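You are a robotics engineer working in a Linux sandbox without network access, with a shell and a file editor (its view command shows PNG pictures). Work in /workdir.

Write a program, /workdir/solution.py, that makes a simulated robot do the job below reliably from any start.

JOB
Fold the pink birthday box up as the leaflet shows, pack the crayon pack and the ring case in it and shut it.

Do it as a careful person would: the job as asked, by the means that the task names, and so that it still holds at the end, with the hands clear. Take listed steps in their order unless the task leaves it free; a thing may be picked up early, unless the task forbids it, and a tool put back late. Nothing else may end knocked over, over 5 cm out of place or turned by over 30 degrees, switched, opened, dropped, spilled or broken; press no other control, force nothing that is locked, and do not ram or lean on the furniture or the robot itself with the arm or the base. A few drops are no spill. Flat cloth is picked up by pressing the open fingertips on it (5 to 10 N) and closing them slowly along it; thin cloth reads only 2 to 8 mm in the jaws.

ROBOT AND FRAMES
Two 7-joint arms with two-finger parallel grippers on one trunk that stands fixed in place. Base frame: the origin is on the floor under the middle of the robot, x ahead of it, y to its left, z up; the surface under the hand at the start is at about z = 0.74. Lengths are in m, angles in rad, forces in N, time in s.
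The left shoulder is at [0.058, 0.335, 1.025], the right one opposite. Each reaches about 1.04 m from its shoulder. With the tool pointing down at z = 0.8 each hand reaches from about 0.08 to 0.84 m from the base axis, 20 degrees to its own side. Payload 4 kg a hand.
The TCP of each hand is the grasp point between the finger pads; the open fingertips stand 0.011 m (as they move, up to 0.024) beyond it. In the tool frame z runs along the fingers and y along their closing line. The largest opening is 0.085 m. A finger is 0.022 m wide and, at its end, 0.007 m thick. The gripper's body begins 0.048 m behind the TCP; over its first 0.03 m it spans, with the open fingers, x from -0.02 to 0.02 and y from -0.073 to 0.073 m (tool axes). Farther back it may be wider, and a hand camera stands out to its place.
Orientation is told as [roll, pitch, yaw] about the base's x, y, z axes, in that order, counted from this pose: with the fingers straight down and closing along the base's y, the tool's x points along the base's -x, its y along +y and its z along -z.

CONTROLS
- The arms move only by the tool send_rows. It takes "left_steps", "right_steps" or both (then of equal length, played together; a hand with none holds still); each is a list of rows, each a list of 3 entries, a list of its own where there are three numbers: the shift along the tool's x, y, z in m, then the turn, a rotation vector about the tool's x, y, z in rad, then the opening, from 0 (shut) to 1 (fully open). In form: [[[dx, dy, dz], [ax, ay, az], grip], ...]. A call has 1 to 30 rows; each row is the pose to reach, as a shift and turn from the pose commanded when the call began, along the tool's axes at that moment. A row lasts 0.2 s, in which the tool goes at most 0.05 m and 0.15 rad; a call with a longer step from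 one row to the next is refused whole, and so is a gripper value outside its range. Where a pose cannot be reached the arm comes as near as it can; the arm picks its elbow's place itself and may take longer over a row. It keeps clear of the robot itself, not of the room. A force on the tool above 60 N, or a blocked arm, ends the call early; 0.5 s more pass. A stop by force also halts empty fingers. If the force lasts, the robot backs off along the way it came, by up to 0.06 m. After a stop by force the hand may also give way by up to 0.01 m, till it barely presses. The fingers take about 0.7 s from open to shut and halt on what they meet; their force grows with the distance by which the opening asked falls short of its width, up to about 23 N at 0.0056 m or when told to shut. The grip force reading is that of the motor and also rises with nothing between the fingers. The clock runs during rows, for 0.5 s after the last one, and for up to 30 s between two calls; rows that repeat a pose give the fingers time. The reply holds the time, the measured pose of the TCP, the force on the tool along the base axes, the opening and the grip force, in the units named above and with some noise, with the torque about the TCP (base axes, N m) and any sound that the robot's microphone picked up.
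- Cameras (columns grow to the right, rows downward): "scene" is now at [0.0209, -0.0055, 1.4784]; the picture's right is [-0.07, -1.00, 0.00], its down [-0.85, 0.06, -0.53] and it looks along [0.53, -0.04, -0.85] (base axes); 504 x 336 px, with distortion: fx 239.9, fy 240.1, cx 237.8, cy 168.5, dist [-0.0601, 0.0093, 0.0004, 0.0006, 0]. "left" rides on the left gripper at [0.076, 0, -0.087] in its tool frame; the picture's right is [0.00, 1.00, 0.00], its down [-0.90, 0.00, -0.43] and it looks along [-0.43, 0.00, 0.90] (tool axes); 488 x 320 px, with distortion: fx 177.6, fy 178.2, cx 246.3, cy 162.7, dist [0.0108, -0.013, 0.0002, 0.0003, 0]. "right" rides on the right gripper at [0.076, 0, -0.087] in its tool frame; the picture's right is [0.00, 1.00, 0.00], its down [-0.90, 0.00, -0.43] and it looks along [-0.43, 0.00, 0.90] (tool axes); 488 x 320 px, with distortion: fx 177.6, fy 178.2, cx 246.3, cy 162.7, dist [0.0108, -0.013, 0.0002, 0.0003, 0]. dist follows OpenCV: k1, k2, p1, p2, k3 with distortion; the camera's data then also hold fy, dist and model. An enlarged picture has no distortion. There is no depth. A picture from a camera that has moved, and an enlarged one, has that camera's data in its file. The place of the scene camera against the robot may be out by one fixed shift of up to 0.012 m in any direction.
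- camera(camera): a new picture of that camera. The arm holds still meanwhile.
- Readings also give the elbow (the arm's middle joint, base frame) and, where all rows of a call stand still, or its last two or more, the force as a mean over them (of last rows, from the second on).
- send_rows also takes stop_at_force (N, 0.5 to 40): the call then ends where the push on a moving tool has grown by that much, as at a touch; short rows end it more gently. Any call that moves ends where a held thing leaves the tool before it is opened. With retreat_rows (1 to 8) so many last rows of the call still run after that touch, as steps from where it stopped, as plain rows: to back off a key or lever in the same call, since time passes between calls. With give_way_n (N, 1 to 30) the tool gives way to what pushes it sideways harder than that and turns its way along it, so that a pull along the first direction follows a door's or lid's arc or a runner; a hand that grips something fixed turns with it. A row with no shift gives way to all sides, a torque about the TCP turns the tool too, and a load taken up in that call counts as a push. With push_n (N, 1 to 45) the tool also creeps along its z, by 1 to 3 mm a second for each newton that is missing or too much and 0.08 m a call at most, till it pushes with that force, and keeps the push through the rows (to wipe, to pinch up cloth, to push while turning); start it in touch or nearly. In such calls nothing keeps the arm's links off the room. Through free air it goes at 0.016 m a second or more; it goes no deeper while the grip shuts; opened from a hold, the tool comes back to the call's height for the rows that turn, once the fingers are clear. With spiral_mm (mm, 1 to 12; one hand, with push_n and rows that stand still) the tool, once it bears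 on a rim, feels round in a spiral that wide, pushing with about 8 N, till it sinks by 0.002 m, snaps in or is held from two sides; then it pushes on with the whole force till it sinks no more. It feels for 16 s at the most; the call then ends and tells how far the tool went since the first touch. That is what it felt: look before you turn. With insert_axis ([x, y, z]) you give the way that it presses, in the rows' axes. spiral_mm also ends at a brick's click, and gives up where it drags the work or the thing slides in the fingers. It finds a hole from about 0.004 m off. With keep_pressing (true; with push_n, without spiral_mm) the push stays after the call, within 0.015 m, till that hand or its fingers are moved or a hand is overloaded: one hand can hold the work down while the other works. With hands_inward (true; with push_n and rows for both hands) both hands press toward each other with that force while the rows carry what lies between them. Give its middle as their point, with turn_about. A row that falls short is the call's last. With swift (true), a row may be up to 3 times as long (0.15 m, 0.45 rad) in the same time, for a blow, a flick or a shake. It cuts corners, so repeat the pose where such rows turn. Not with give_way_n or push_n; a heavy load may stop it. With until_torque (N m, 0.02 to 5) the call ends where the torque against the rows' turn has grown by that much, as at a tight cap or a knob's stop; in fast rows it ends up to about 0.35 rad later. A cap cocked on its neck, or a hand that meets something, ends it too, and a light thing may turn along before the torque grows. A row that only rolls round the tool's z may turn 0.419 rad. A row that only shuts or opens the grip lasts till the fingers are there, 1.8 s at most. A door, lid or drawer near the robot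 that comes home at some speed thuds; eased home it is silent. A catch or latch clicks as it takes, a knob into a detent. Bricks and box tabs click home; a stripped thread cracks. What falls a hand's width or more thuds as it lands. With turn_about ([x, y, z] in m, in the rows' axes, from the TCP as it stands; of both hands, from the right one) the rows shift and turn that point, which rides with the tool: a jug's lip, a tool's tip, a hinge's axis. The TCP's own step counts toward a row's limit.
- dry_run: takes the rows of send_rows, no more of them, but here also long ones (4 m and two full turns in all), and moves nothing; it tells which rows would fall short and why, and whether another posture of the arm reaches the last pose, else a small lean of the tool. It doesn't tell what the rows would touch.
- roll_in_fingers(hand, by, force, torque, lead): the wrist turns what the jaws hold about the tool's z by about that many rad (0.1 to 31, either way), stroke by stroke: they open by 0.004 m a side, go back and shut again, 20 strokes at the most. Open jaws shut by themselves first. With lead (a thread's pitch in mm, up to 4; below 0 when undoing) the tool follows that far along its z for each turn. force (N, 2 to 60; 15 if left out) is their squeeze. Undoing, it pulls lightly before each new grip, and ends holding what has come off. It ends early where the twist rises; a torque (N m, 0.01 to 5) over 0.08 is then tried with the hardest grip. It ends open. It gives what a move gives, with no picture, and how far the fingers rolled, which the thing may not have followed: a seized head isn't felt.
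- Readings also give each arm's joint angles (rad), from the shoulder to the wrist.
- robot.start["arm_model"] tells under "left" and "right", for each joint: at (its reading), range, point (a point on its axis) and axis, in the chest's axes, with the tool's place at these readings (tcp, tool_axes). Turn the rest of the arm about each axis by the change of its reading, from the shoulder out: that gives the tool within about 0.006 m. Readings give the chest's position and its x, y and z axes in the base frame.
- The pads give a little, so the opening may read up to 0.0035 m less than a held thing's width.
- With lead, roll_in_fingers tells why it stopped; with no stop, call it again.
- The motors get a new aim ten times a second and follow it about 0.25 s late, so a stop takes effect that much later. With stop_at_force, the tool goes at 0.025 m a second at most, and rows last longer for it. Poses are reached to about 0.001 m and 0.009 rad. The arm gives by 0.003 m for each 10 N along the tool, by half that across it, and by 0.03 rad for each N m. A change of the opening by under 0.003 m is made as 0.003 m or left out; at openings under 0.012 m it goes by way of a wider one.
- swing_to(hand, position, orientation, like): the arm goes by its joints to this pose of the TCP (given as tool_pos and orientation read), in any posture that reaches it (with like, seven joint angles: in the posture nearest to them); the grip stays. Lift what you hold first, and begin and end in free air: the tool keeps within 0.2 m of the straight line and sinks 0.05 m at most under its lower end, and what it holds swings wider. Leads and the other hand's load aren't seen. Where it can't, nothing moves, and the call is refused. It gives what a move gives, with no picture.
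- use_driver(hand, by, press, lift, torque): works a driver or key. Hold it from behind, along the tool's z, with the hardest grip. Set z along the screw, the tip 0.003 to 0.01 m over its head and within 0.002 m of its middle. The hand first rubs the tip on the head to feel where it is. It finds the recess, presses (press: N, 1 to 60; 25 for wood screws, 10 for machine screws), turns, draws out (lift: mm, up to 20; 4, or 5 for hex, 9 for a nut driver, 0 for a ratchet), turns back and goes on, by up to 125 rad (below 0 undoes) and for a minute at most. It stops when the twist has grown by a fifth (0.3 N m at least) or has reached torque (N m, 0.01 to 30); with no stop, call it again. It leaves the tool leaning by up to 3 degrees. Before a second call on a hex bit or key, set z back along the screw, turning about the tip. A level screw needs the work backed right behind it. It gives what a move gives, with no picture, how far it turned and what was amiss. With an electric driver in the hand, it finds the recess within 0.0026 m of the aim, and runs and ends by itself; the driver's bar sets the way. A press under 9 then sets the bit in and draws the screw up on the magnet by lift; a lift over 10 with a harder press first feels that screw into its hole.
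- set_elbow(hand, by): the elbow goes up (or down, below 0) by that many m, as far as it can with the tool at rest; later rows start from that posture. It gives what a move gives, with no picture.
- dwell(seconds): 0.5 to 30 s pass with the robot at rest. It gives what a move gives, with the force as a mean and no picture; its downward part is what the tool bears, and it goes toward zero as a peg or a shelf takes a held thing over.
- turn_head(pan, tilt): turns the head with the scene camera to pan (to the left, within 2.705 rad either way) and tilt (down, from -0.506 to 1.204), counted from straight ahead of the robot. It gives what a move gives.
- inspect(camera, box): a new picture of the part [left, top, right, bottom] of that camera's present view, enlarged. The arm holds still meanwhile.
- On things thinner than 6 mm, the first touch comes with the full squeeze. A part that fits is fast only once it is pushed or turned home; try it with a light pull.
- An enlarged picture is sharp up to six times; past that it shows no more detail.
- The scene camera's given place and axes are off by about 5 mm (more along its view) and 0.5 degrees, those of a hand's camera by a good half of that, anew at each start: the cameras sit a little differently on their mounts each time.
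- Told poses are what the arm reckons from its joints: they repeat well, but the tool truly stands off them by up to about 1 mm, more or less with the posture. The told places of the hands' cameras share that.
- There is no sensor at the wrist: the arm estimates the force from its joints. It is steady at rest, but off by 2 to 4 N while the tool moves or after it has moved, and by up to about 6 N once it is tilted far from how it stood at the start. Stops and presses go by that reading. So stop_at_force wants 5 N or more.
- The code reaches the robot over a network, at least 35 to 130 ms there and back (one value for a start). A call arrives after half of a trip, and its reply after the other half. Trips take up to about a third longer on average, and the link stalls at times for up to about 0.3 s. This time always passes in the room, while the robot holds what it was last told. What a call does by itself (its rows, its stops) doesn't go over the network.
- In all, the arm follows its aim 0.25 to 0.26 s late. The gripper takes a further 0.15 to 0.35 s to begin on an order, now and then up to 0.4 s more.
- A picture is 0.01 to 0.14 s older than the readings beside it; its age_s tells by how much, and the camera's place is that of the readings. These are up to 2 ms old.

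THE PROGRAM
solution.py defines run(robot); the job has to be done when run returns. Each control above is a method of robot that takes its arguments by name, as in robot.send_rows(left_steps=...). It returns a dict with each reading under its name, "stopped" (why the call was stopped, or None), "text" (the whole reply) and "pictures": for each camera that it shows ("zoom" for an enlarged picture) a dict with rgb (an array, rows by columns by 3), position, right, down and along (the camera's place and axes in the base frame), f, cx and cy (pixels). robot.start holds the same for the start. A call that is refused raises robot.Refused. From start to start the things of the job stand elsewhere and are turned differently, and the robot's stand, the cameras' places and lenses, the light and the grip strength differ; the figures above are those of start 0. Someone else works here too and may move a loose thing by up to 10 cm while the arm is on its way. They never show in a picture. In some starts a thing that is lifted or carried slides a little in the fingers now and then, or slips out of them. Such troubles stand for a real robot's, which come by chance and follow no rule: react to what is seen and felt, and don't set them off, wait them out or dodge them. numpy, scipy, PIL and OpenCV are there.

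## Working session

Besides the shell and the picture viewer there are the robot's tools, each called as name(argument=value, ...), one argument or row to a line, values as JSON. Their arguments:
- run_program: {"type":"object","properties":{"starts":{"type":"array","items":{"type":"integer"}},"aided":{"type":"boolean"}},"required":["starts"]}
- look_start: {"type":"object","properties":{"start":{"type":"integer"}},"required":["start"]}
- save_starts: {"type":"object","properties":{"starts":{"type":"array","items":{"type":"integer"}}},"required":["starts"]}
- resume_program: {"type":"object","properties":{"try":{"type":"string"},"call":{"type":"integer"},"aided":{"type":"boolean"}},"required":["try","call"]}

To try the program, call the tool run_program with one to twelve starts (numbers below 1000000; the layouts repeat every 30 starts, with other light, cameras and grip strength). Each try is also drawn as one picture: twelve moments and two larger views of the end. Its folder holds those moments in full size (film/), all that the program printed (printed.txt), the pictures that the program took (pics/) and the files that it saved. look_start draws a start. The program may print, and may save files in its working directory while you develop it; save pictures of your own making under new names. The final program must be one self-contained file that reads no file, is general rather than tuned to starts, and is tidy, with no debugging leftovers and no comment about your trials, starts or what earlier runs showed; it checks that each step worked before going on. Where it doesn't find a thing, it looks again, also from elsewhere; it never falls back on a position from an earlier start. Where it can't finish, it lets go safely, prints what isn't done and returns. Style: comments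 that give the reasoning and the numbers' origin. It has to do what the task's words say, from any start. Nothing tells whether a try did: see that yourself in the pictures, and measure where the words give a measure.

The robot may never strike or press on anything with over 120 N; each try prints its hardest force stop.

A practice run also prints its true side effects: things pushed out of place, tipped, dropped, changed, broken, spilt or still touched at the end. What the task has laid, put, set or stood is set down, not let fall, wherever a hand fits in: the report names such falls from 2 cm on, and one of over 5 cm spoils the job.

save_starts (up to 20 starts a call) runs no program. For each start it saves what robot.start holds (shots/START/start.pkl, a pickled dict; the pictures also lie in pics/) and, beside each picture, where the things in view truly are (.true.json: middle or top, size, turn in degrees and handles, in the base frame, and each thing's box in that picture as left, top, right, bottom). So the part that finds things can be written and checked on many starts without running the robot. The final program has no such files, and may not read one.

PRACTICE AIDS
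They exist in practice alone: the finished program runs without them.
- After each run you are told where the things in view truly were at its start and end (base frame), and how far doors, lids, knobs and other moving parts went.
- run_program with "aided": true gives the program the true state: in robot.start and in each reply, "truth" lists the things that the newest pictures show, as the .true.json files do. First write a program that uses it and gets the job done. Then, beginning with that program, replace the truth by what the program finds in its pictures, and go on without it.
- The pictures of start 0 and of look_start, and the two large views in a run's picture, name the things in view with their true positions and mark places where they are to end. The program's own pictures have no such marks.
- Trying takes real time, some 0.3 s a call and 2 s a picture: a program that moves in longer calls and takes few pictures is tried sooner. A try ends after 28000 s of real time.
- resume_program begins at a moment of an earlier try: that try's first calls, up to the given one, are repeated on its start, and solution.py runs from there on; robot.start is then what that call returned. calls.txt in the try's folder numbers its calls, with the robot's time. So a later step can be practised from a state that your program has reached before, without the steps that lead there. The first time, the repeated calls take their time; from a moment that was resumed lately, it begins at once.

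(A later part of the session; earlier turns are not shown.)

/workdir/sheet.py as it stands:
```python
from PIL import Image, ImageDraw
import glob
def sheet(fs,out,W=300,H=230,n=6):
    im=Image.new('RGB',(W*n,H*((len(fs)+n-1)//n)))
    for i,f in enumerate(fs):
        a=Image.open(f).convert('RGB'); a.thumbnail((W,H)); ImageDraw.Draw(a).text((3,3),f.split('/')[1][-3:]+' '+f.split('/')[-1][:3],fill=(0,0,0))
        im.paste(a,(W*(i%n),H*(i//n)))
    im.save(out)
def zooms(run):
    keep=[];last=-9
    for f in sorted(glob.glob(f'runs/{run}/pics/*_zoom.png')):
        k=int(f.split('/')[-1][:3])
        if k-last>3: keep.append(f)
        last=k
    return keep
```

View /workdir/v/ends.png

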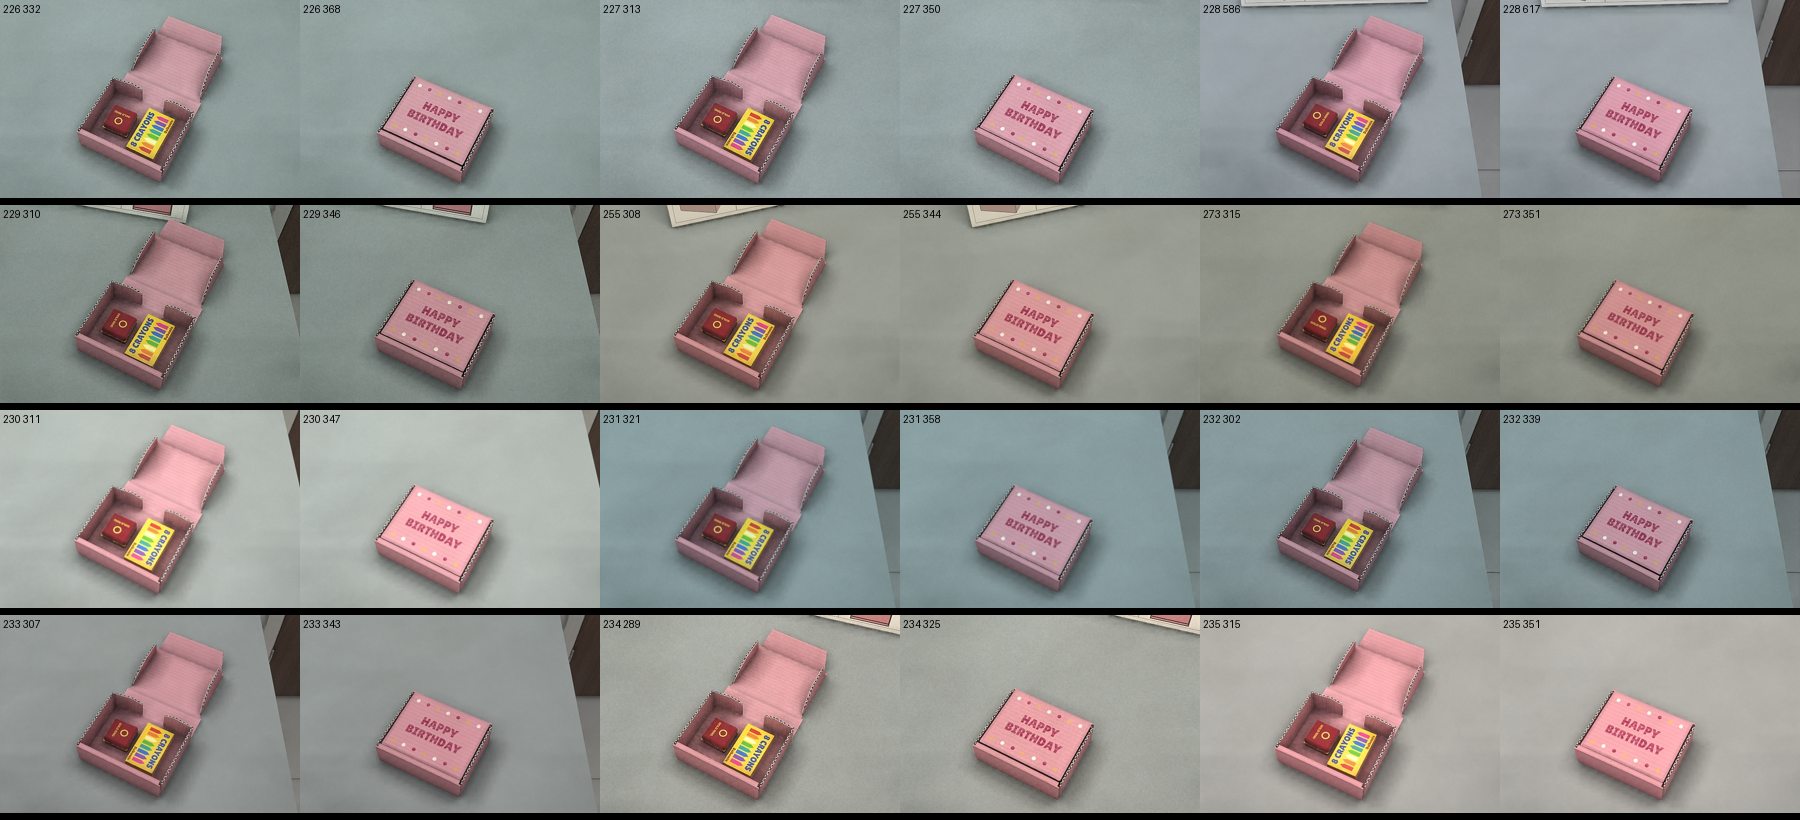

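```bash
cd /workdir && grep -n -E '#|"""' src/p2_vision.py src/p4_eyes.py | cut -d: -f3- | sed 's/^ *//' | cut -c1-130; sed -n '/def raise_lid/,$p' src/p6_job.py; grep -n -E "open\(|np\.load|imread|imwrite|print\(" solution.py; python -m pyflakes solution.py 2>&1 | head
```

```text
# ---------------------------------------------------------------------- seeing
PINK = 0.33     # ln(R/G) of the pink card less that of the table, whatever the light
"""One picture: its camera, and its colours as ratios against the table's."""
# Where red is clipped, the card is known by its blue, a fifth as strong.
# Brown and yellow are red too, but short of blue.
"""The table is the least red of the large things before the robot."""
"""The camera's true place and axes; `state` holds how far it sits off the told ones."""
r2 = np.minimum(x * x + y * y, 3.0)     # the lens model holds only within the picture
"""Where the rays through these pixels meet the level z."""
"""Pixels to the mm at a point."""
"""An image of this view redrawn on the map of the table."""
# A map of all that the arms can reach: rows run along the base's x, columns along its y.
"""The map's cells under the convex hull of each polygon."""
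"""The panels as prisms to cast rays at, and points every 5 mm along their edges."""
planes = np.tile(vec(0, 0, 1, HALF_CARD), (len(PANELS), 9, 1))   # normal and offset
# A crease is pink all round; a cut edge shows the grey of the flutes.
"""How far each ray runs till it meets one of the panels `present`, and if it meets pink."""
"""Edge points of the panels `wanted` that should show as a border of pink in the view.
"""
# Rays pass this far to either side: a thinner line would be lost in the blur.
# Of the two rims of a cut edge only the one at the border counts.
"""Offset and height of the steepest fall of pink within `span` pixels along each normal."""
"""Fit the entries of `state` named in `spreads` to the borders of pink in the views.
"""
# Neighbouring points share their errors, so each counts as known to 1.5 mm only.
"""How well the panels `wanted` agree with the view.
"""
"""The pose at which the box's silhouette best covers the pink on the map."""
"""Fit the box's pose by its other panels, try each of `creases` at every angle, then fit all.
"""
# One guess builds the panels up from the floor; the others start from the likely outcomes.
"""The area (mm2) near the box that is pink in a view and was not in an earlier one."""
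is_lit = now.logs[..., 0] > np.median(now.logs[..., 0]) - 0.7    # black has no sure colour
"""Find how each camera sits on its mount, with the flat blank as the target.
"""
# The told errors: some 5 + 12 mm and 0.5 degrees for the scene camera, less for a hand's.
"""Corners of a thing that lies flat; `place` is its x, y, yaw and the height that it lies on."""
"""The place of a thing and the misfit (mm) of its outline, or None.
"""
else:   # the inside of the box is deep red too, hence the second level
is_near = middle[0] > 150 and np.hypot(*middle) < 1000     # before the robot and within its reach
"""The map's cells that are bare table or lie under the things in `covered`.
"""
# Specks of grain are no edges.
# Shadows leave gaps round the things.
"""The table is a rectangle: its edges run on straight where the floor makes them fade."""
"""Offset and length of the straight borders that face this way, beyond the things."""
# ------------------------------------------------------------------------ eyes
HEAD_TILT = 1.03        # rad; centres the scene camera on the near half of the table
LEANING = RIM / 3       # a thing that leans on a wall has its middle about this much higher
"""Keeps the state of the box and of the cameras' mounts up to date from pictures."""
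"""The scene with the hands at rest."""
"""An enlarged view of these points and what lies round them."""
"""Views from a hand, held high over a spot or as near to it as it reaches."""
self.arms.call("dwell", seconds=0.5)    # a picture is a little older than its camera's place
"""The scene camera's view and, for as long as more are asked for, views from elsewhere."""
# The flat blank may point any way; a shut box looks the same from behind, but turns little.
"""Find the flat blank, and with it the errors of the cameras' mounts."""
# The blank's length lies along the pictures' width, as far as the wrists turn.
"""Update the box's pose and these creases; seek the box anew if it is not where it was."""
if share < 0.5:     # a true fit shows 0.65 or more of its borders, a false one under 0.3
"""With the hands over the box: they can only hide pink, so new pink shows that it was moved."""
"""The place of a thing in this view, or None."""
# An outline fits to under 2 when the thing lies flat, and to about 5 when it leans.
if (may_lean and gap_to(map_of(card[:1]), name, place) < 26     # the room that an open finger needs
"""With the hand over a thing: its exact place, which must be near the known one."""
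    def raise_lid(self):
        """Bring the back wall upright and the lid most of the way over, wings between the sides."""
        def behind(point, lean, x, aside=15):
            """The narrow side of the shut fingers against this point."""
            return box_pose("right", x, *point + 11 * heading(-lean), lean=(aside, lean))

        corner = holding_pose("left", -70, -65, RIM, 30)
        is_flat = self.angle("back wall") < 15
        start = box_pose("right", 45, 104, 25, True) if is_flat else behind(vec(248, 32), 18, 0)
        self.approach({"left": corner, "right": start}, CLEAR + 40 * is_flat)
        self.move({"left": [shifted(corner, z=12)], "right": [shifted(start, z=35)]}, step=20)
        self.move({"left": [shifted(corner, z=-8)], "right": [start]}, step=9)
        if is_flat:
            # An ear that was nudged out stays over the back wall and jams it; a tap sends it back.
            tap = [start, shifted(start, y=-33), start, shifted(start, z=45)]
            self.move({"right": tap + [shifted(pose, x=-90) for pose in tap[::-1]] + [shifted(tap[-1], x=-90)]},
                      step=15)
            self.lift_lid()
            self.move({"right": [behind(vec(190, 160), 0, 40), behind(vec(254, 140), 10, 0),
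                                 behind(vec(249, 38), 18, 0)]})
        if self.angle("lid") < 15:
            # The push moves down toward the crease, so that the wall rises before the lid turns:
            # else the wings would jam on the back ears. It keeps in line with the holding hand.
            path = [behind(lid_point(wall, lid, LID + HALF_CARD) - 30 * heading(90 - lean), lean, 0)
                    for wall, lid, lean in ((30, 3, 20), (43, 5, 22))]
            pushes = ((55, 7, 94, 25, -15), (64, 10, 75, 25, -30), (73, 10, 50, 25, -50), (83, 10, 35, 25, -50),
                      (90, 15, 32, 25, -50), (90, 30, 32, 22, -50), (90, 45, 32, 18, -50))
        else:   # a lid that was bent before would give way, so the wall itself is pushed
            path = [behind(vec(150, 15), 25, -30)]
            pushes = [(wall, 0, -6, 25, -50) for wall in range(20, 91, 10)] + [(90, 40, 15, 20, -50)]
        path += [behind(lid_point(wall, lid, along), lean, x, 15 if wall < 80 else 8)
                 for wall, lid, along, lean, x in (*pushes, (90, 60, 32, 15, -50))]
        self.move({"right": path}, step=7, turn=4, stop_at_force=20)    # it takes some 6 N unless it jams

    def lift_lid(self):
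        """Lifted by a wing, the back wall keeps a bend that lets the fingers in under the lid."""
        def on_wing(wall, opening, above=20, lid=None):
            lid = np.interp(wall, (0, 63), (bent, 0)) if lid is None else lid
            return box_pose("right", WING_X, *lid_point(wall, lid, 75, -above), lean=(0, 15 - wall - lid),
                            opening=opening)

        bent = max(self.angle("lid"), 0)
        self.move({"right": [at_height(on_wing(0, 36, 80), CLEAR + bent), on_wing(0, 36, 80), on_wing(0, 36, 55)]})
        self.move({"right": [on_wing(0, 36)] + waits(on_wing(0, 0), 1)}, step=9)
        if not 1.2 < self.arms.width("right") < 6:
            raise Trouble("the fingers did not close on the wing")
        self.move({"right": [on_wing(a, 0) for a in range(3, 64, 6)] + waits(on_wing(63, 0), 2)}, step=15)
        self.move({"right": [on_wing(a, 0, lid=0) for a in (56, 48, 40, 34)] + waits(on_wing(34, 36, lid=0), 0.8)
                   + [on_wing(34, 36, 70, 0)]}, step=15)

    def tuck_flap(self):
        """The right hand holds box and lid at the lid's crease; the left one guides the flap in."""
        def on_crease(lid, along=8, deeper=0):
            """The flat of the fingertips on the lid; leaning them turns it."""
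            return shifted(box_pose("right", -50, *lid_point(90, lid, along), lean=(0, 90 - lid)), z=-deeper)

        def guide(y, z):
            return box_pose("left", -30, y - 11, z)

        def behind_flap(angle):
            y, z = lid_point(90, 62, LID, 0) + FLAP * heading(152 + angle)
            return guide(y - HALF_CARD, max(z - 10, RIM + 4))

        self.move({"right": [on_crease(62, 20, -1), on_crease(62)]}, step=5)
        self.move({"right": [on_crease(62, deeper=12)]}, step=4)
        first = self.angle("flap")
        self.move({"left": [holding_pose("left", -70, -65, RIM + 8, 30),
                            box_pose("left", -75, -120, 80, True, (-20, 0)),
                            shifted(behind_flap(first), y=-20)]}, step=15)
        self.move({"left": [behind_flap(a) for a in np.linspace(first, 101, 7)]}, step=4)
        # The flap's edge slides down the guide and in behind the inner wall, whose face is at -58.
        self.move({"right": [on_crease(lid, deeper=15) for lid in (66, 70, 74, 78)], "left": [guide(-56, RIM + 4)]},
                  step=3, turn=1)
        self.move({"left": [guide(-80, RIM + 8), guide(-80, CLEAR)]}, step=15)

    def press_lid(self):
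        """Press the lid's front down flush; friction on the flap keeps it where it is left."""
        top = holding_pose("left", -15, -32, RIM - 2.5, 15, -15)
        self.move({"left": [at_height(top, CLEAR), shifted(top, z=30)]}, step=15)
        self.move({"left": [top]}, step=3)
        # The back wall settles outward when the right hand lets go, so the left one stays till then.
        self.arms.move({"right": [shifted(self.arms.pose["right"], z=30)]}, step=3)
        self.move({"left": waits(top, 2)})
        self.is_flush = self.arms.lag("left") < 4.5
        self.move({"left": [shifted(top, z=20)]}, step=5)


def run(robot):
    job = Job(robot)
    steps = job.steps()
    for what, step in steps:
        try:
            step()
        except (GiveUp, Trouble) as failure:
            print(f"Not done: {', '.join([what] + [later for later, _ in steps])}. Reason: {failure}.")
            try:
                job.arms.withdraw()
            except (GiveUp, Trouble) as trouble:
                print(f"The hands could not be drawn back: {trouble}.")
            return
    print("The box is folded, packed and shut.")
1197:                print(f"Trying again: {reason}.")
1701:            print(f"Not done: {', '.join([what] + [later for later, _ in steps])}. Reason: {failure}.")
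1705:                print(f"The hands could not be drawn back: {trouble}.")
1707:    print("The box is folded, packed and shut.")
python3.13: No module named pyflakes
```

run_program(
  starts=[236,237,238,269,240,241],
)

```text
start 236: the program ran to its end; ended at 627 s after 309 calls; force stops 0; side effects: none; picture: runs/094_start236/film.png
truly, at the start (base frame, m): pink birthday box middle [0.537, 0.013, 0.742], turned -95.0 degrees; crayon pack middle [0.508, -0.294, 0.748], turned 164.0 degrees; pink birthday box inside top [0.538, 0.013, 0.743], turned -95.0 degrees; ring case middle [0.579, 0.247, 0.753], turned 128.0 degrees; pink birthday box left front ear middle [0.454, 0.128, 0.742], turned to -0.0 degrees (shut 90.0, open 0.0); pink birthday box left side middle [0.546, 0.12, 0.742], turned to -0.0 degrees (shut 90.0, open 0.0); pink birthday box left back ear middle [0.638, 0.112, 0.742], turned to -0.0 degrees (shut 90.0, open 0.0); pink birthday box right side middle [0.527, -0.093, 0.742], turned to -0.0 degrees (shut 90.0, open 0.0); pink birthday box right front ear middle [0.435, -0.085, 0.742], turned to -0.0 degrees (shut 90.0, open 0.0); pink birthday box front wall middle [0.445, 0.022, 0.742], turned to -0.1 degrees (shut 90.0, open 0.0); pink birthday box right back ear middle [0.619, -0.101, 0.742], turned to -0.0 degrees (shut 90.0, open 0.0); pink birthday box wall top middle [0.416, 0.024, 0.742], turned to -0.0 degrees (shut 90.0, open 0.0); pink birthday box inner wall middle [0.388, 0.027, 0.742], turned to 0.0 degrees (shut 90.0, open 0.0); pink birthday box back wall middle [0.629, 0.005, 0.742], turned to -0.0 degrees (shut 90.0, open 0.0); pink birthday box left lid wing middle [0.727, 0.093, 0.742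], turned to -0.0 degrees (shut 90.0, open 0.0); pink birthday box right lid wing middle [0.71, -0.099, 0.742], turned to -0.0 degrees (shut 90.0, open 0.0)
truly, at the end (base frame, m): pink birthday box middle [0.432, 0.013, 0.741], turned -119.0 degrees; crayon pack middle [0.426, -0.014, 0.751], turned 151.0 degrees; pink birthday box inside top [0.434, 0.012, 0.743], turned -119.0 degrees; ring case middle [0.453, 0.041, 0.756], turned -118.0 degrees; pink birthday box left side middle [0.472, 0.084, 0.767], turned to 89.3 degrees (shut 90.0, open 0.0); pink birthday box left lid wing middle [0.47, 0.076, 0.773], turned to 98.8 degrees (shut 90.0, open 0.0); pink birthday box right side middle [0.393, -0.059, 0.767], turned to 89.3 degrees (shut 90.0, open 0.0); pink birthday box right lid wing middle [0.398, -0.056, 0.773], turned to 90.1 degrees (shut 90.0, open 0.0); pink birthday box right back ear middle [0.462, -0.065, 0.767], turned to 89.6 degrees (shut 90.0, open 0.0); pink birthday box wall top middle [0.377, 0.043, 0.793], turned to 79.8 degrees (shut 90.0, open 0.0); pink birthday box front wall middle [0.374, 0.045, 0.767], turned to 89.5 degrees (shut 90.0, open 0.0); pink birthday box inner wall middle [0.38, 0.041, 0.769], turned to 99.3 degrees (shut 90.0, open 0.0); pink birthday box lid flap middle [0.383, 0.04, 0.77], turned to 89.1 degrees (shut 90.0, open 0.0); pink birthday box lid middle [0.437, 0.01, 0.792], turned to 91.0 degrees (shut 90.0, open 0.0); pink birthday box left back ear middle [0.514, 0.029, 0.767], turned to 89.6 degrees (shut 90.0, open 0.0); pink birthday box back wall middle [0.491, -0.019, 0.767], turned to 89.7 degrees (shut 90.0, open 0.0)
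truly, parts that move: pink birthday box left front ear turns from 90 (shut) to 0 (open) degrees: -0 at the start, -30.8 to 147.4 on the way, 89.6 at the end; pink birthday box left side turns from 90 (shut) to 0 (open) degrees: -0 at the start, -0 to 147.6 on the way, 89.3 at the end; pink birthday box left back ear turns from 90 (shut) to 0 (open) degrees: -0 at the start, -30.8 to 147 on the way, 89.6 at the end; pink birthday box right side turns from 90 (shut) to 0 (open) degrees: -0 at the start, -0 to 150.4 on the way, 89.3 at the end; pink birthday box right front ear turns from 90 (shut) to 0 (open) degrees: -0 at the start, -42.2 to 147.8 on the way, 89.6 at the end; pink birthday box front wall turns from 90 (shut) to 0 (open) degrees: -0.1 at the start, -2.6 to 90.5 on the way, 89.5 at the end; pink birthday box right back ear turns from 90 (shut) to 0 (open) degrees: -0 at the start, -42.1 to 148.6 on the way, 89.6 at the end; pink birthday box wall top turns from 90 (shut) to 0 (open) degrees: -0 at the start, -0 to 80.2 on the way, 79.8 at the end
The box is folded, packed and shut.

start 237: the program ran to its end; ended at 694 s after 349 calls; force stops 0; side effects: none; picture: runs/094_start237/film.png
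truly, at the start (base frame, m): pink birthday box middle [0.469, -0.002, 0.741], turned -69.0 degrees; crayon pack middle [0.634, -0.246, 0.748], turned -48.0 degrees; pink birthday box inside top [0.47, -0.001, 0.743], turned -69.0 degrees; ring case middle [0.404, 0.204, 0.753], turned 156.0 degrees; pink birthday box right front ear middle [0.421, -0.135, 0.741], turned to -0.0 degrees (shut 90.0, open 0.0); pink birthday box left side middle [0.43, 0.098, 0.741], turned to -0.0 degrees (shut 90.0, open 0.0); pink birthday box right side middle [0.508, -0.102, 0.741], turned to -0.0 degrees (shut 90.0, open 0.0); pink birthday box left back ear middle [0.515, 0.131, 0.741], turned to 0.0 degrees (shut 90.0, open 0.0); pink birthday box left front ear middle [0.344, 0.064, 0.741], turned to -0.0 degrees (shut 90.0, open 0.0); pink birthday box back wall middle [0.555, 0.032, 0.741], turned to -0.0 degrees (shut 90.0, open 0.0); pink birthday box left lid wing middle [0.604, 0.154, 0.741], turned to 0.0 degrees (shut 90.0, open 0.0); pink birthday box right back ear middle [0.593, -0.068, 0.741], turned to 0.0 degrees (shut 90.0, open 0.0); pink birthday box front wall middle [0.383, -0.035, 0.741], turned to -0.0 degrees (shut 90.0, open 0.0); pink birthday box wall top middle [0.356, -0.046, 0.741], turned to -0.0 degrees (shut 90.0, open 0.0); pink birthday box inner wall middle [0.329, -0.056, 0.741], turned to -0.0 degrees (shut 90.0, open 0.0); pink birthday box lid middle [0.636, 0.063, 0.741], turned to -0.0 degrees (shut 90.0, open 0.0)
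truly, at the end (base frame, m): pink birthday box middle [0.399, 0.011, 0.741], turned -117.0 degrees; crayon pack middle [0.392, -0.014, 0.751], turned -27.0 degrees; ring case middle [0.42, 0.041, 0.756], turned -117.0 degrees; pink birthday box left side middle [0.437, 0.084, 0.767], turned to 89.3 degrees (shut 90.0, open 0.0); pink birthday box left lid wing middle [0.436, 0.076, 0.773], turned to 97.8 degrees (shut 90.0, open 0.0); pink birthday box right back ear middle [0.432, -0.066, 0.767], turned to 89.5 degrees (shut 90.0, open 0.0); pink birthday box right lid wing middle [0.367, -0.059, 0.773], turned to 90.3 degrees (shut 90.0, open 0.0); pink birthday box right side middle [0.362, -0.062, 0.767], turned to 89.3 degrees (shut 90.0, open 0.0); screen frame middle [0.7, 0.445, 0.748], turned -10.0 degrees; pink birthday box wall top middle [0.343, 0.04, 0.793], turned to 78.1 degrees (shut 90.0, open 0.0); pink birthday box front wall middle [0.34, 0.041, 0.767], turned to 89.6 degrees (shut 90.0, open 0.0); pink birthday box inner wall middle [0.346, 0.038, 0.769], turned to 100.9 degrees (shut 90.0, open 0.0); pink birthday box lid flap middle [0.35, 0.036, 0.77], turned to 88.3 degrees (shut 90.0, open 0.0); pink birthday box left back ear middle [0.48, 0.029, 0.767], turned to 89.5 degrees (shut 90.0, open 0.0); pink birthday box lid middle [0.405, 0.008, 0.792], turned to 91.7 degrees (shut 90.0, open 0.0); pink birthday box back wall middle [0.459, -0.02, 0.767], turned to 88.8 degrees (shut 90.0, open 0.0)
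truly, parts that move: pink birthday box right front ear turns from 90 (shut) to 0 (open) degrees: -0 at the start, -43.2 to 147.5 on the way, 89.6 at the end; pink birthday box left side turns from 90 (shut) to 0 (open) degrees: -0 at the start, -0 to 148 on the way, 89.3 at the end; pink birthday box right side turns from 90 (shut) to 0 (open) degrees: -0 at the start, -0 to 150.6 on the way, 89.3 at the end; pink birthday box left back ear turns from 90 (shut) to 0 (open) degrees: 0 at the start, -32 to 145.5 on the way, 89.5 at the end; pink birthday box left front ear turns from 90 (shut) to 0 (open) degrees: -0 at the start, -32 to 147.5 on the way, 89.6 at the end; pink birthday box back wall turns from 90 (shut) to 0 (open) degrees: -0 at the start, -0.1 to 90.5 on the way, 88.8 at the end; pink birthday box left lid wing turns from 90 (shut) to 0 (open) degrees: 0 at the start, 0 to 171.2 on the way, 97.8 at the end; pink birthday box right back ear turns from 90 (shut) to 0 (open) degrees: 0 at the start, -43.2 to 147.9 on the way, 89.5 at the end
Trying again: stopped in row 10 (left hand): the held thing left the tool; the commanded pose is now the measured one.
The box is folded, packed and shut.

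start 238: the program ran to its end; ended at 650 s after 320 calls; force stops 0; side effects: none; picture: runs/094_start238/film.png
truly, at the start (base frame, m): pink birthday box middle [0.459, 0.078, 0.741], turned -98.0 degrees; crayon pack middle [0.483, -0.128, 0.748], turned -17.0 degrees; pink birthday box inside top [0.46, 0.078, 0.743], turned -98.0 degrees; ring case middle [0.43, 0.327, 0.753], turned -171.0 degrees; pink birthday box left back ear middle [0.565, 0.171, 0.741], turned to 0.0 degrees (shut 90.0, open 0.0); pink birthday box left side middle [0.474, 0.185, 0.741], turned to -0.0 degrees (shut 90.0, open 0.0); pink birthday box right back ear middle [0.534, -0.041, 0.741], turned to 0.0 degrees (shut 90.0, open 0.0); pink birthday box right lid wing middle [0.625, -0.043, 0.741], turned to 0.0 degrees (shut 90.0, open 0.0); pink birthday box right side middle [0.443, -0.028, 0.741], turned to -0.0 degrees (shut 90.0, open 0.0); pink birthday box left front ear middle [0.383, 0.198, 0.741], turned to -0.0 degrees (shut 90.0, open 0.0); pink birthday box left lid wing middle [0.653, 0.147, 0.741], turned to 0.0 degrees (shut 90.0, open 0.0); pink birthday box back wall middle [0.55, 0.065, 0.741], turned to -0.0 degrees (shut 90.0, open 0.0); pink birthday box right front ear middle [0.352, -0.014, 0.741], turned to -0.0 degrees (shut 90.0, open 0.0); pink birthday box lid middle [0.636, 0.052, 0.741], turned to -0.0 degrees (shut 90.0, open 0.0); pink birthday box lid flap middle [0.718, 0.041, 0.741], turned to 0.0 degrees (shut 90.0, open 0.0); pink birthday box front wall middle [0.367, 0.092, 0.741], turned to -0.0 degrees (shut 90.0, open 0.0)
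truly, at the end (base frame, m): pink birthday box middle [0.432, 0.039, 0.741], turned -118.0 degrees; crayon pack middle [0.426, 0.014, 0.751], turned -28.0 degrees; pink birthday box inside top [0.434, 0.038, 0.743], turned -118.0 degrees; ring case middle [0.452, 0.068, 0.756], turned -116.0 degrees; pink birthday box left front ear middle [0.401, 0.115, 0.767], turned to 89.6 degrees (shut 90.0, open 0.0); pink birthday box left side middle [0.471, 0.111, 0.767], turned to 89.5 degrees (shut 90.0, open 0.0); pink birthday box left lid wing middle [0.471, 0.102, 0.772], turned to 98.4 degrees (shut 90.0, open 0.0); pink birthday box wall top middle [0.376, 0.069, 0.793], turned to 77.7 degrees (shut 90.0, open 0.0); pink birthday box front wall middle [0.373, 0.07, 0.767], turned to 89.6 degrees (shut 90.0, open 0.0); pink birthday box inner wall middle [0.38, 0.067, 0.769], turned to 101.4 degrees (shut 90.0, open 0.0); pink birthday box lid flap middle [0.384, 0.065, 0.769], turned to 86.1 degrees (shut 90.0, open 0.0); pink birthday box lid middle [0.438, 0.035, 0.791], turned to 93.7 degrees (shut 90.0, open 0.0); pink birthday box right lid wing middle [0.4, -0.031, 0.772], turned to 90.3 degrees (shut 90.0, open 0.0); pink birthday box right side middle [0.394, -0.033, 0.767], turned to 89.5 degrees (shut 90.0, open 0.0); pink birthday box right back ear middle [0.463, -0.038, 0.767], turned to 89.7 degrees (shut 90.0, open 0.0); screen frame middle [0.65, 0.595, 0.748], turned -10.0 degrees
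truly, parts that move: pink birthday box left back ear turns from 90 (shut) to 0 (open) degrees: 0 at the start, -28.8 to 146.4 on the way, 89.7 at the end; pink birthday box left side turns from 90 (shut) to 0 (open) degrees: -0 at the start, -0 to 147.2 on the way, 89.5 at the end; pink birthday box right back ear turns from 90 (shut) to 0 (open) degrees: 0 at the start, -44.1 to 146.2 on the way, 89.7 at the end; pink birthday box right lid wing turns from 90 (shut) to 0 (open) degrees: 0 at the start, 0 to 166.1 on the way, 90.3 at the end; pink birthday box right side turns from 90 (shut) to 0 (open) degrees: -0 at the start, -0 to 150.9 on the way, 89.5 at the end; pink birthday box left front ear turns from 90 (shut) to 0 (open) degrees: -0 at the start, -28.9 to 145.8 on the way, 89.6 at the end; pink birthday box left lid wing turns from 90 (shut) to 0 (open) degrees: 0 at the start, 0 to 172 on the way, 98.4 at the end; pink birthday box back wall turns from 90 (shut) to 0 (open) degrees: -0 at the start, -1 to 90.5 on the way, 87.6 at the end
Trying again: the fingers did not close on the crayon pack.
The box is folded, packed and shut.

start 269: the program ran to its end; ended at 591 s after 297 calls; force stops 0; side effects: none; picture: runs/094_start269/film.png
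truly, at the start (base frame, m): pink birthday box middle [0.498, 0.043, 0.741], turned -66.0 degrees; crayon pack middle [0.39, -0.185, 0.748], turned 52.0 degrees; pink birthday box inside top [0.499, 0.044, 0.743], turned -66.0 degrees; ring case middle [0.499, 0.258, 0.753], turned -83.0 degrees; pink birthday box right front ear middle [0.458, -0.092, 0.741], turned to -0.0 degrees (shut 90.0, open 0.0); pink birthday box left back ear middle [0.537, 0.179, 0.741], turned to 0.0 degrees (shut 90.0, open 0.0); pink birthday box right side middle [0.542, -0.054, 0.741], turned to -0.0 degrees (shut 90.0, open 0.0); pink birthday box wall top middle [0.387, -0.007, 0.741], turned to -0.0 degrees (shut 90.0, open 0.0); pink birthday box inner wall middle [0.361, -0.019, 0.741], turned to -0.0 degrees (shut 90.0, open 0.0); pink birthday box left side middle [0.453, 0.141, 0.741], turned to -0.0 degrees (shut 90.0, open 0.0); pink birthday box front wall middle [0.414, 0.005, 0.741], turned to -0.0 degrees (shut 90.0, open 0.0); pink birthday box left lid wing middle [0.624, 0.206, 0.741], turned to 0.0 degrees (shut 90.0, open 0.0); pink birthday box left front ear middle [0.369, 0.103, 0.741], turned to -0.0 degrees (shut 90.0, open 0.0); pink birthday box right back ear middle [0.625, -0.016, 0.741], turned to 0.0 degrees (shut 90.0, open 0.0); pink birthday box back wall middle [0.582, 0.081, 0.741], turned to -0.0 degrees (shut 90.0, open 0.0); pink birthday box lid middle [0.661, 0.117, 0.741], turned to -0.0 degrees (shut 90.0, open 0.0)
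truly, at the end (base frame, m): pink birthday box middle [0.45, 0.036, 0.741], turned -119.0 degrees; crayon pack middle [0.443, 0.009, 0.751], turned -29.0 degrees; pink birthday box inside top [0.451, 0.035, 0.743], turned -119.0 degrees; ring case middle [0.471, 0.064, 0.756], turned -28.0 degrees; pink birthday box left side middle [0.489, 0.107, 0.767], turned to 89.3 degrees (shut 90.0, open 0.0); pink birthday box left lid wing middle [0.488, 0.1, 0.773], turned to 98.6 degrees (shut 90.0, open 0.0); pink birthday box wall top middle [0.394, 0.066, 0.793], turned to 77.9 degrees (shut 90.0, open 0.0); pink birthday box front wall middle [0.391, 0.068, 0.767], turned to 89.6 degrees (shut 90.0, open 0.0); pink birthday box inner wall middle [0.397, 0.064, 0.769], turned to 101.1 degrees (shut 90.0, open 0.0); pink birthday box lid flap middle [0.401, 0.062, 0.77], turned to 89.1 degrees (shut 90.0, open 0.0); pink birthday box lid middle [0.454, 0.033, 0.792], turned to 91.1 degrees (shut 90.0, open 0.0); pink birthday box right side middle [0.411, -0.036, 0.767], turned to 89.3 degrees (shut 90.0, open 0.0); pink birthday box right lid wing middle [0.415, -0.033, 0.773], turned to 90.1 degrees (shut 90.0, open 0.0); pink birthday box right back ear middle [0.48, -0.042, 0.767], turned to 89.6 degrees (shut 90.0, open 0.0); pink birthday box left back ear middle [0.531, 0.052, 0.767], turned to 89.6 degrees (shut 90.0, open 0.0); pink birthday box back wall middle [0.508, 0.004, 0.767], turned to 89.7 degrees (shut 90.0, open 0.0)
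truly, parts that move: pink birthday box right front ear turns from 90 (shut) to 0 (open) degrees: -0 at the start, -34.7 to 148 on the way, 89.6 at the end; pink birthday box left back ear turns from 90 (shut) to 0 (open) degrees: 0 at the start, -29.5 to 146.2 on the way, 89.6 at the end; pink birthday box right side turns from 90 (shut) to 0 (open) degrees: -0 at the start, -0 to 148.6 on the way, 89.3 at the end; pink birthday box wall top turns from 90 (shut) to 0 (open) degrees: -0 at the start, -0.3 to 79.4 on the way, 77.9 at the end; pink birthday box inner wall turns from 90 (shut) to 0 (open) degrees: -0 at the start, -1.6 to 128.5 on the way, 101.1 at the end; pink birthday box left side turns from 90 (shut) to 0 (open) degrees: -0 at the start, -0 to 147.4 on the way, 89.3 at the end; pink birthday box front wall turns from 90 (shut) to 0 (open) degrees: -0 at the start, -2.6 to 90.6 on the way, 89.6 at the end; pink birthday box left lid wing turns from 90 (shut) to 0 (open) degrees: 0 at the start, 0 to 172 on the way, 98.6 at the end
The box is folded, packed and shut.

start 240: the program ran to its end; ended at 604 s after 296 calls; force stops 0; side effects: none; picture: runs/094_start240/film.png
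truly, at the start (base frame, m): pink birthday box middle [0.5, -0.011, 0.742], turned -121.0 degrees; crayon pack middle [0.434, -0.213, 0.748], turned -19.0 degrees; pink birthday box inside top [0.501, -0.012, 0.743], turned -121.0 degrees; ring case middle [0.589, 0.204, 0.753], turned 167.0 degrees; pink birthday box left front ear middle [0.476, 0.128, 0.742], turned to -0.0 degrees (shut 90.0, open 0.0); pink birthday box left side middle [0.555, 0.081, 0.742], turned to -0.0 degrees (shut 90.0, open 0.0); pink birthday box right back ear middle [0.524, -0.15, 0.742], turned to -0.0 degrees (shut 90.0, open 0.0); pink birthday box right lid wing middle [0.607, -0.187, 0.742], turned to -0.0 degrees (shut 90.0, open 0.0); pink birthday box right side middle [0.445, -0.103, 0.742], turned to -0.0 degrees (shut 90.0, open 0.0); pink birthday box wall top middle [0.396, 0.051, 0.742], turned to -0.0 degrees (shut 90.0, open 0.0); pink birthday box front wall middle [0.421, 0.036, 0.742], turned to -0.1 degrees (shut 90.0, open 0.0); pink birthday box left back ear middle [0.634, 0.033, 0.742], turned to -0.0 degrees (shut 90.0, open 0.0); pink birthday box inner wall middle [0.372, 0.066, 0.742], turned to 0.0 degrees (shut 90.0, open 0.0); pink birthday box back wall middle [0.579, -0.059, 0.742], turned to -0.1 degrees (shut 90.0, open 0.0); pink birthday box right front ear middle [0.365, -0.055, 0.742], turned to -0.0 degrees (shut 90.0, open 0.0); pink birthday box lid middle [0.654, -0.103, 0.742], turned to 0.1 degrees (shut 90.0, open 0.0)
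truly, at the end (base frame, m): pink birthday box middle [0.452, 0.012, 0.741], turned -118.0 degrees; crayon pack middle [0.444, -0.014, 0.751], turned -28.0 degrees; pink birthday box inside top [0.453, 0.011, 0.743], turned -118.0 degrees; ring case middle [0.472, 0.039, 0.756], turned -116.0 degrees; pink birthday box left side middle [0.491, 0.084, 0.767], turned to 89.2 degrees (shut 90.0, open 0.0); pink birthday box left lid wing middle [0.489, 0.076, 0.773], turned to 98.7 degrees (shut 90.0, open 0.0); pink birthday box right side middle [0.413, -0.06, 0.767], turned to 89.2 degrees (shut 90.0, open 0.0); pink birthday box right lid wing middle [0.418, -0.057, 0.773], turned to 90.3 degrees (shut 90.0, open 0.0); pink birthday box right back ear middle [0.482, -0.065, 0.767], turned to 89.6 degrees (shut 90.0, open 0.0); pink birthday box wall top middle [0.396, 0.042, 0.793], turned to 78.6 degrees (shut 90.0, open 0.0); pink birthday box front wall middle [0.393, 0.044, 0.767], turned to 89.6 degrees (shut 90.0, open 0.0); pink birthday box inner wall middle [0.399, 0.04, 0.769], turned to 100.5 degrees (shut 90.0, open 0.0); pink birthday box lid flap middle [0.403, 0.039, 0.771], turned to 89.2 degrees (shut 90.0, open 0.0); pink birthday box lid middle [0.457, 0.01, 0.792], turned to 90.9 degrees (shut 90.0, open 0.0); pink birthday box left back ear middle [0.533, 0.029, 0.767], turned to 89.6 degrees (shut 90.0, open 0.0); pink birthday box back wall middle [0.511, -0.02, 0.767], turned to 89.4 degrees (shut 90.0, open 0.0)
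truly, parts that move: pink birthday box left front ear turns from 90 (shut) to 0 (open) degrees: -0 at the start, -37 to 146.9 on the way, 89.6 at the end; pink birthday box left side turns from 90 (shut) to 0 (open) degrees: -0 at the start, -0 to 149 on the way, 89.2 at the end; pink birthday box right back ear turns from 90 (shut) to 0 (open) degrees: -0 at the start, -40.7 to 147.6 on the way, 89.6 at the end; pink birthday box right lid wing turns from 90 (shut) to 0 (open) degrees: -0 at the start, -0 to 172 on the way, 90.3 at the end; pink birthday box right side turns from 90 (shut) to 0 (open) degrees: -0 at the start, -0 to 150 on the way, 89.2 at the end; pink birthday box wall top turns from 90 (shut) to 0 (open) degrees: -0 at the start, -0.1 to 79.9 on the way, 78.6 at the end; pink birthday box front wall turns from 90 (shut) to 0 (open) degrees: -0.1 at the start, -2.6 to 90.5 on the way, 89.6 at the end; pink birthday box left back ear turns from 90 (shut) to 0 (open) degrees: -0 at the start, -36.9 to 146.4 on the way, 89.6 at the end
The box is folded, packed and shut.

start 241: the program ran to its end; ended at 592 s after 297 calls; force stops 0; side effects: none; picture: runs/094_start241/film.png
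truly, at the start (base frame, m): pink birthday box middle [0.494, -0.073, 0.742], turned -122.0 degrees; crayon pack middle [0.425, -0.277, 0.748], turned 34.0 degrees; pink birthday box inside top [0.495, -0.074, 0.743], turned -122.0 degrees; ring case middle [0.4, 0.224, 0.753], turned 172.0 degrees; pink birthday box right back ear middle [0.515, -0.213, 0.742], turned to -0.0 degrees (shut 90.0, open 0.0); pink birthday box right side middle [0.437, -0.164, 0.742], turned to -0.0 degrees (shut 90.0, open 0.0); pink birthday box right lid wing middle [0.598, -0.251, 0.742], turned to -0.0 degrees (shut 90.0, open 0.0); pink birthday box left front ear middle [0.472, 0.066, 0.742], turned to -0.0 degrees (shut 90.0, open 0.0); pink birthday box back wall middle [0.572, -0.122, 0.742], turned to -0.0 degrees (shut 90.0, open 0.0); pink birthday box left side middle [0.55, 0.018, 0.742], turned to -0.0 degrees (shut 90.0, open 0.0); pink birthday box right front ear middle [0.359, -0.115, 0.742], turned to -0.0 degrees (shut 90.0, open 0.0); pink birthday box lid middle [0.646, -0.168, 0.742], turned to 0.1 degrees (shut 90.0, open 0.0); pink birthday box left back ear middle [0.628, -0.031, 0.742], turned to -0.0 degrees (shut 90.0, open 0.0); pink birthday box front wall middle [0.415, -0.025, 0.742], turned to -0.1 degrees (shut 90.0, open 0.0); pink birthday box wall top middle [0.391, -0.009, 0.742], turned to -0.0 degrees (shut 90.0, open 0.0); pink birthday box inner wall middle [0.367, 0.006, 0.742], turned to 0.0 degrees (shut 90.0, open 0.0)
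truly, at the end (base frame, m): pink birthday box middle [0.41, 0.008, 0.741], turned -118.0 degrees; crayon pack middle [0.402, -0.019, 0.751], turned -28.0 degrees; pink birthday box inside top [0.411, 0.008, 0.743], turned -118.0 degrees; ring case middle [0.43, 0.035, 0.756], turned -117.0 degrees; pink birthday box left side middle [0.449, 0.081, 0.767], turned to 89.3 degrees (shut 90.0, open 0.0); pink birthday box left lid wing middle [0.447, 0.073, 0.772], turned to 98.9 degrees (shut 90.0, open 0.0); pink birthday box right back ear middle [0.441, -0.068, 0.767], turned to 89.6 degrees (shut 90.0, open 0.0); pink birthday box right side middle [0.371, -0.064, 0.767], turned to 89.3 degrees (shut 90.0, open 0.0); pink birthday box right lid wing middle [0.376, -0.061, 0.772], turned to 89.8 degrees (shut 90.0, open 0.0); screen frame middle [0.7, 0.445, 0.748], turned -10.0 degrees; pink birthday box wall top middle [0.354, 0.038, 0.793], turned to 79.6 degrees (shut 90.0, open 0.0); pink birthday box front wall middle [0.351, 0.04, 0.767], turned to 89.5 degrees (shut 90.0, open 0.0); pink birthday box inner wall middle [0.357, 0.037, 0.769], turned to 99.5 degrees (shut 90.0, open 0.0); pink birthday box lid flap middle [0.36, 0.035, 0.769], turned to 88.9 degrees (shut 90.0, open 0.0); pink birthday box back wall middle [0.469, -0.023, 0.767], turned to 89.9 degrees (shut 90.0, open 0.0); pink birthday box lid middle [0.414, 0.006, 0.791], turned to 91.3 degrees (shut 90.0, open 0.0)
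truly, parts that move: pink birthday box right back ear turns from 90 (shut) to 0 (open) degrees: -0 at the start, -34.1 to 146.9 on the way, 89.6 at the end; pink birthday box right side turns from 90 (shut) to 0 (open) degrees: -0 at the start, -0 to 148.4 on the way, 89.3 at the end; pink birthday box right lid wing turns from 90 (shut) to 0 (open) degrees: -0 at the start, -0 to 172 on the way, 89.8 at the end; pink birthday box left front ear turns from 90 (shut) to 0 (open) degrees: -0 at the start, -44.6 to 146.4 on the way, 89.6 at the end; pink birthday box back wall turns from 90 (shut) to 0 (open) degrees: -0 at the start, -0.6 to 90.5 on the way, 89.9 at the end; pink birthday box left side turns from 90 (shut) to 0 (open) degrees: -0 at the start, -0 to 151 on the way, 89.3 at the end; pink birthday box right front ear turns from 90 (shut) to 0 (open) degrees: -0 at the start, -34.1 to 148.8 on the way, 89.6 at the end; pink birthday box lid turns from 90 (shut) to 0 (open) degrees: 0.1 at the start, -0.1 to 91.3 on the way, 91.3 at the end
The box is folded, packed and shut.
```

```bash
cd /workdir && python - <<'EOF'
from sheet import *
fs=zooms('094_start237')[-6:]+zooms('094_start238')[:6]+zooms('094_start238')[-6:]
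for s in (236,269,240,241): fs+=zooms(f'094_start{s}')[-2:]
sheet(fs,'v/ends2.png',W=280,H=190,n=6)
EOF
cmp solution.py /tmp/final_d.py && cmp solution.py runs/094_start241/solution.py && echo same
```

```text
same
```

View /workdir/v/ends2.png

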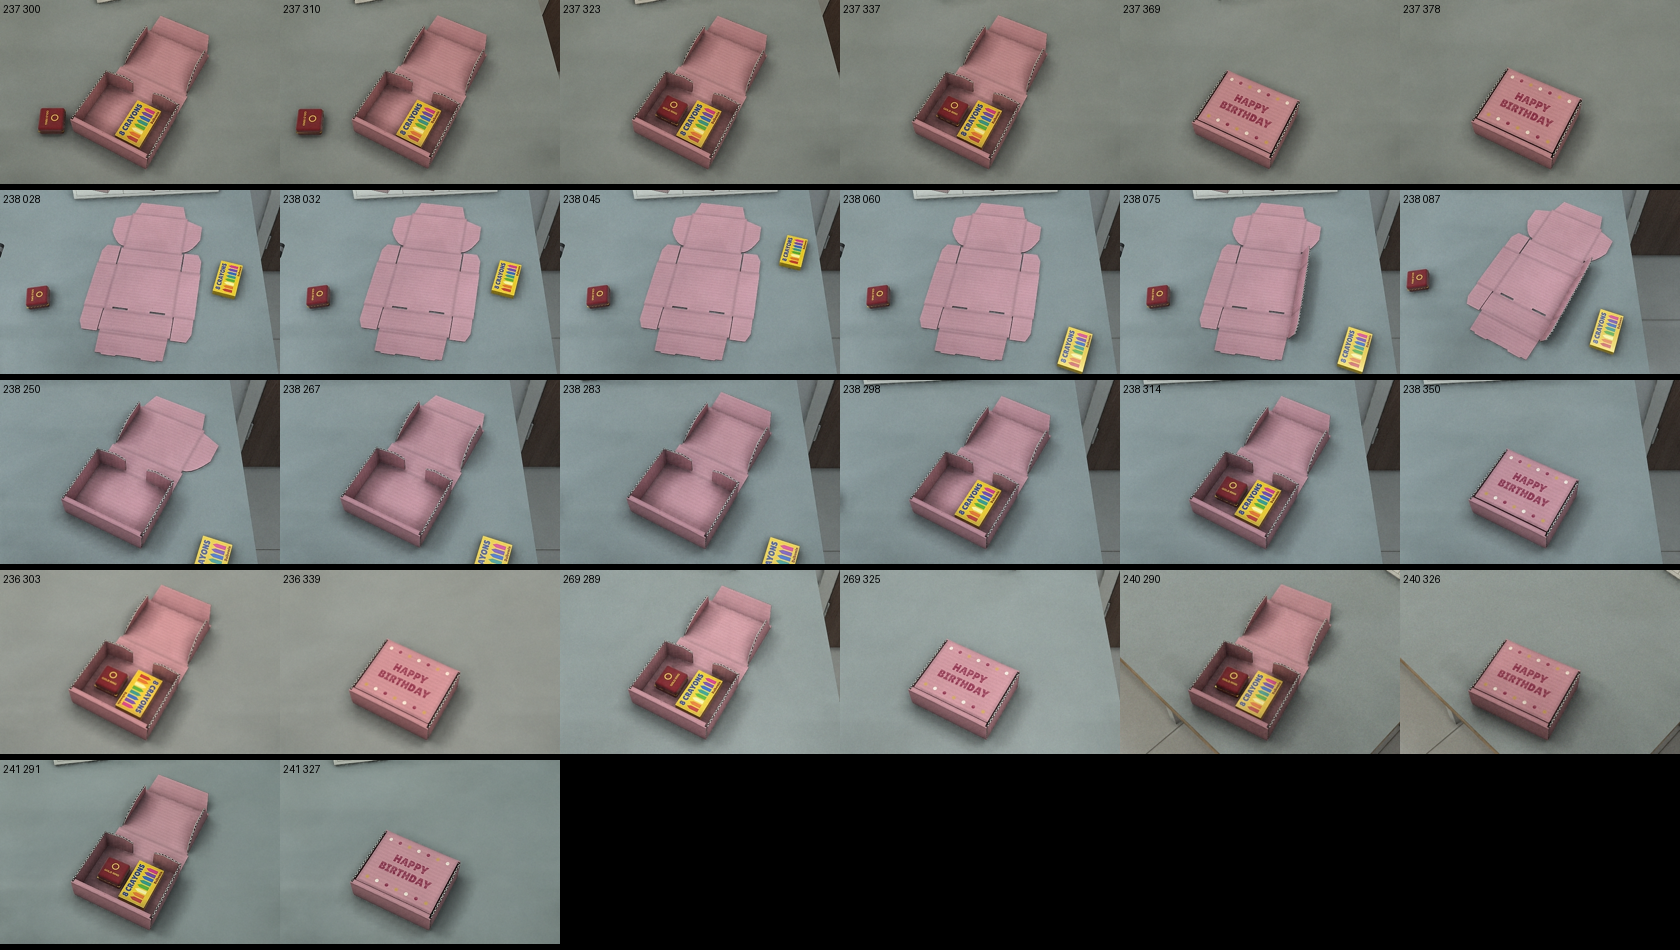

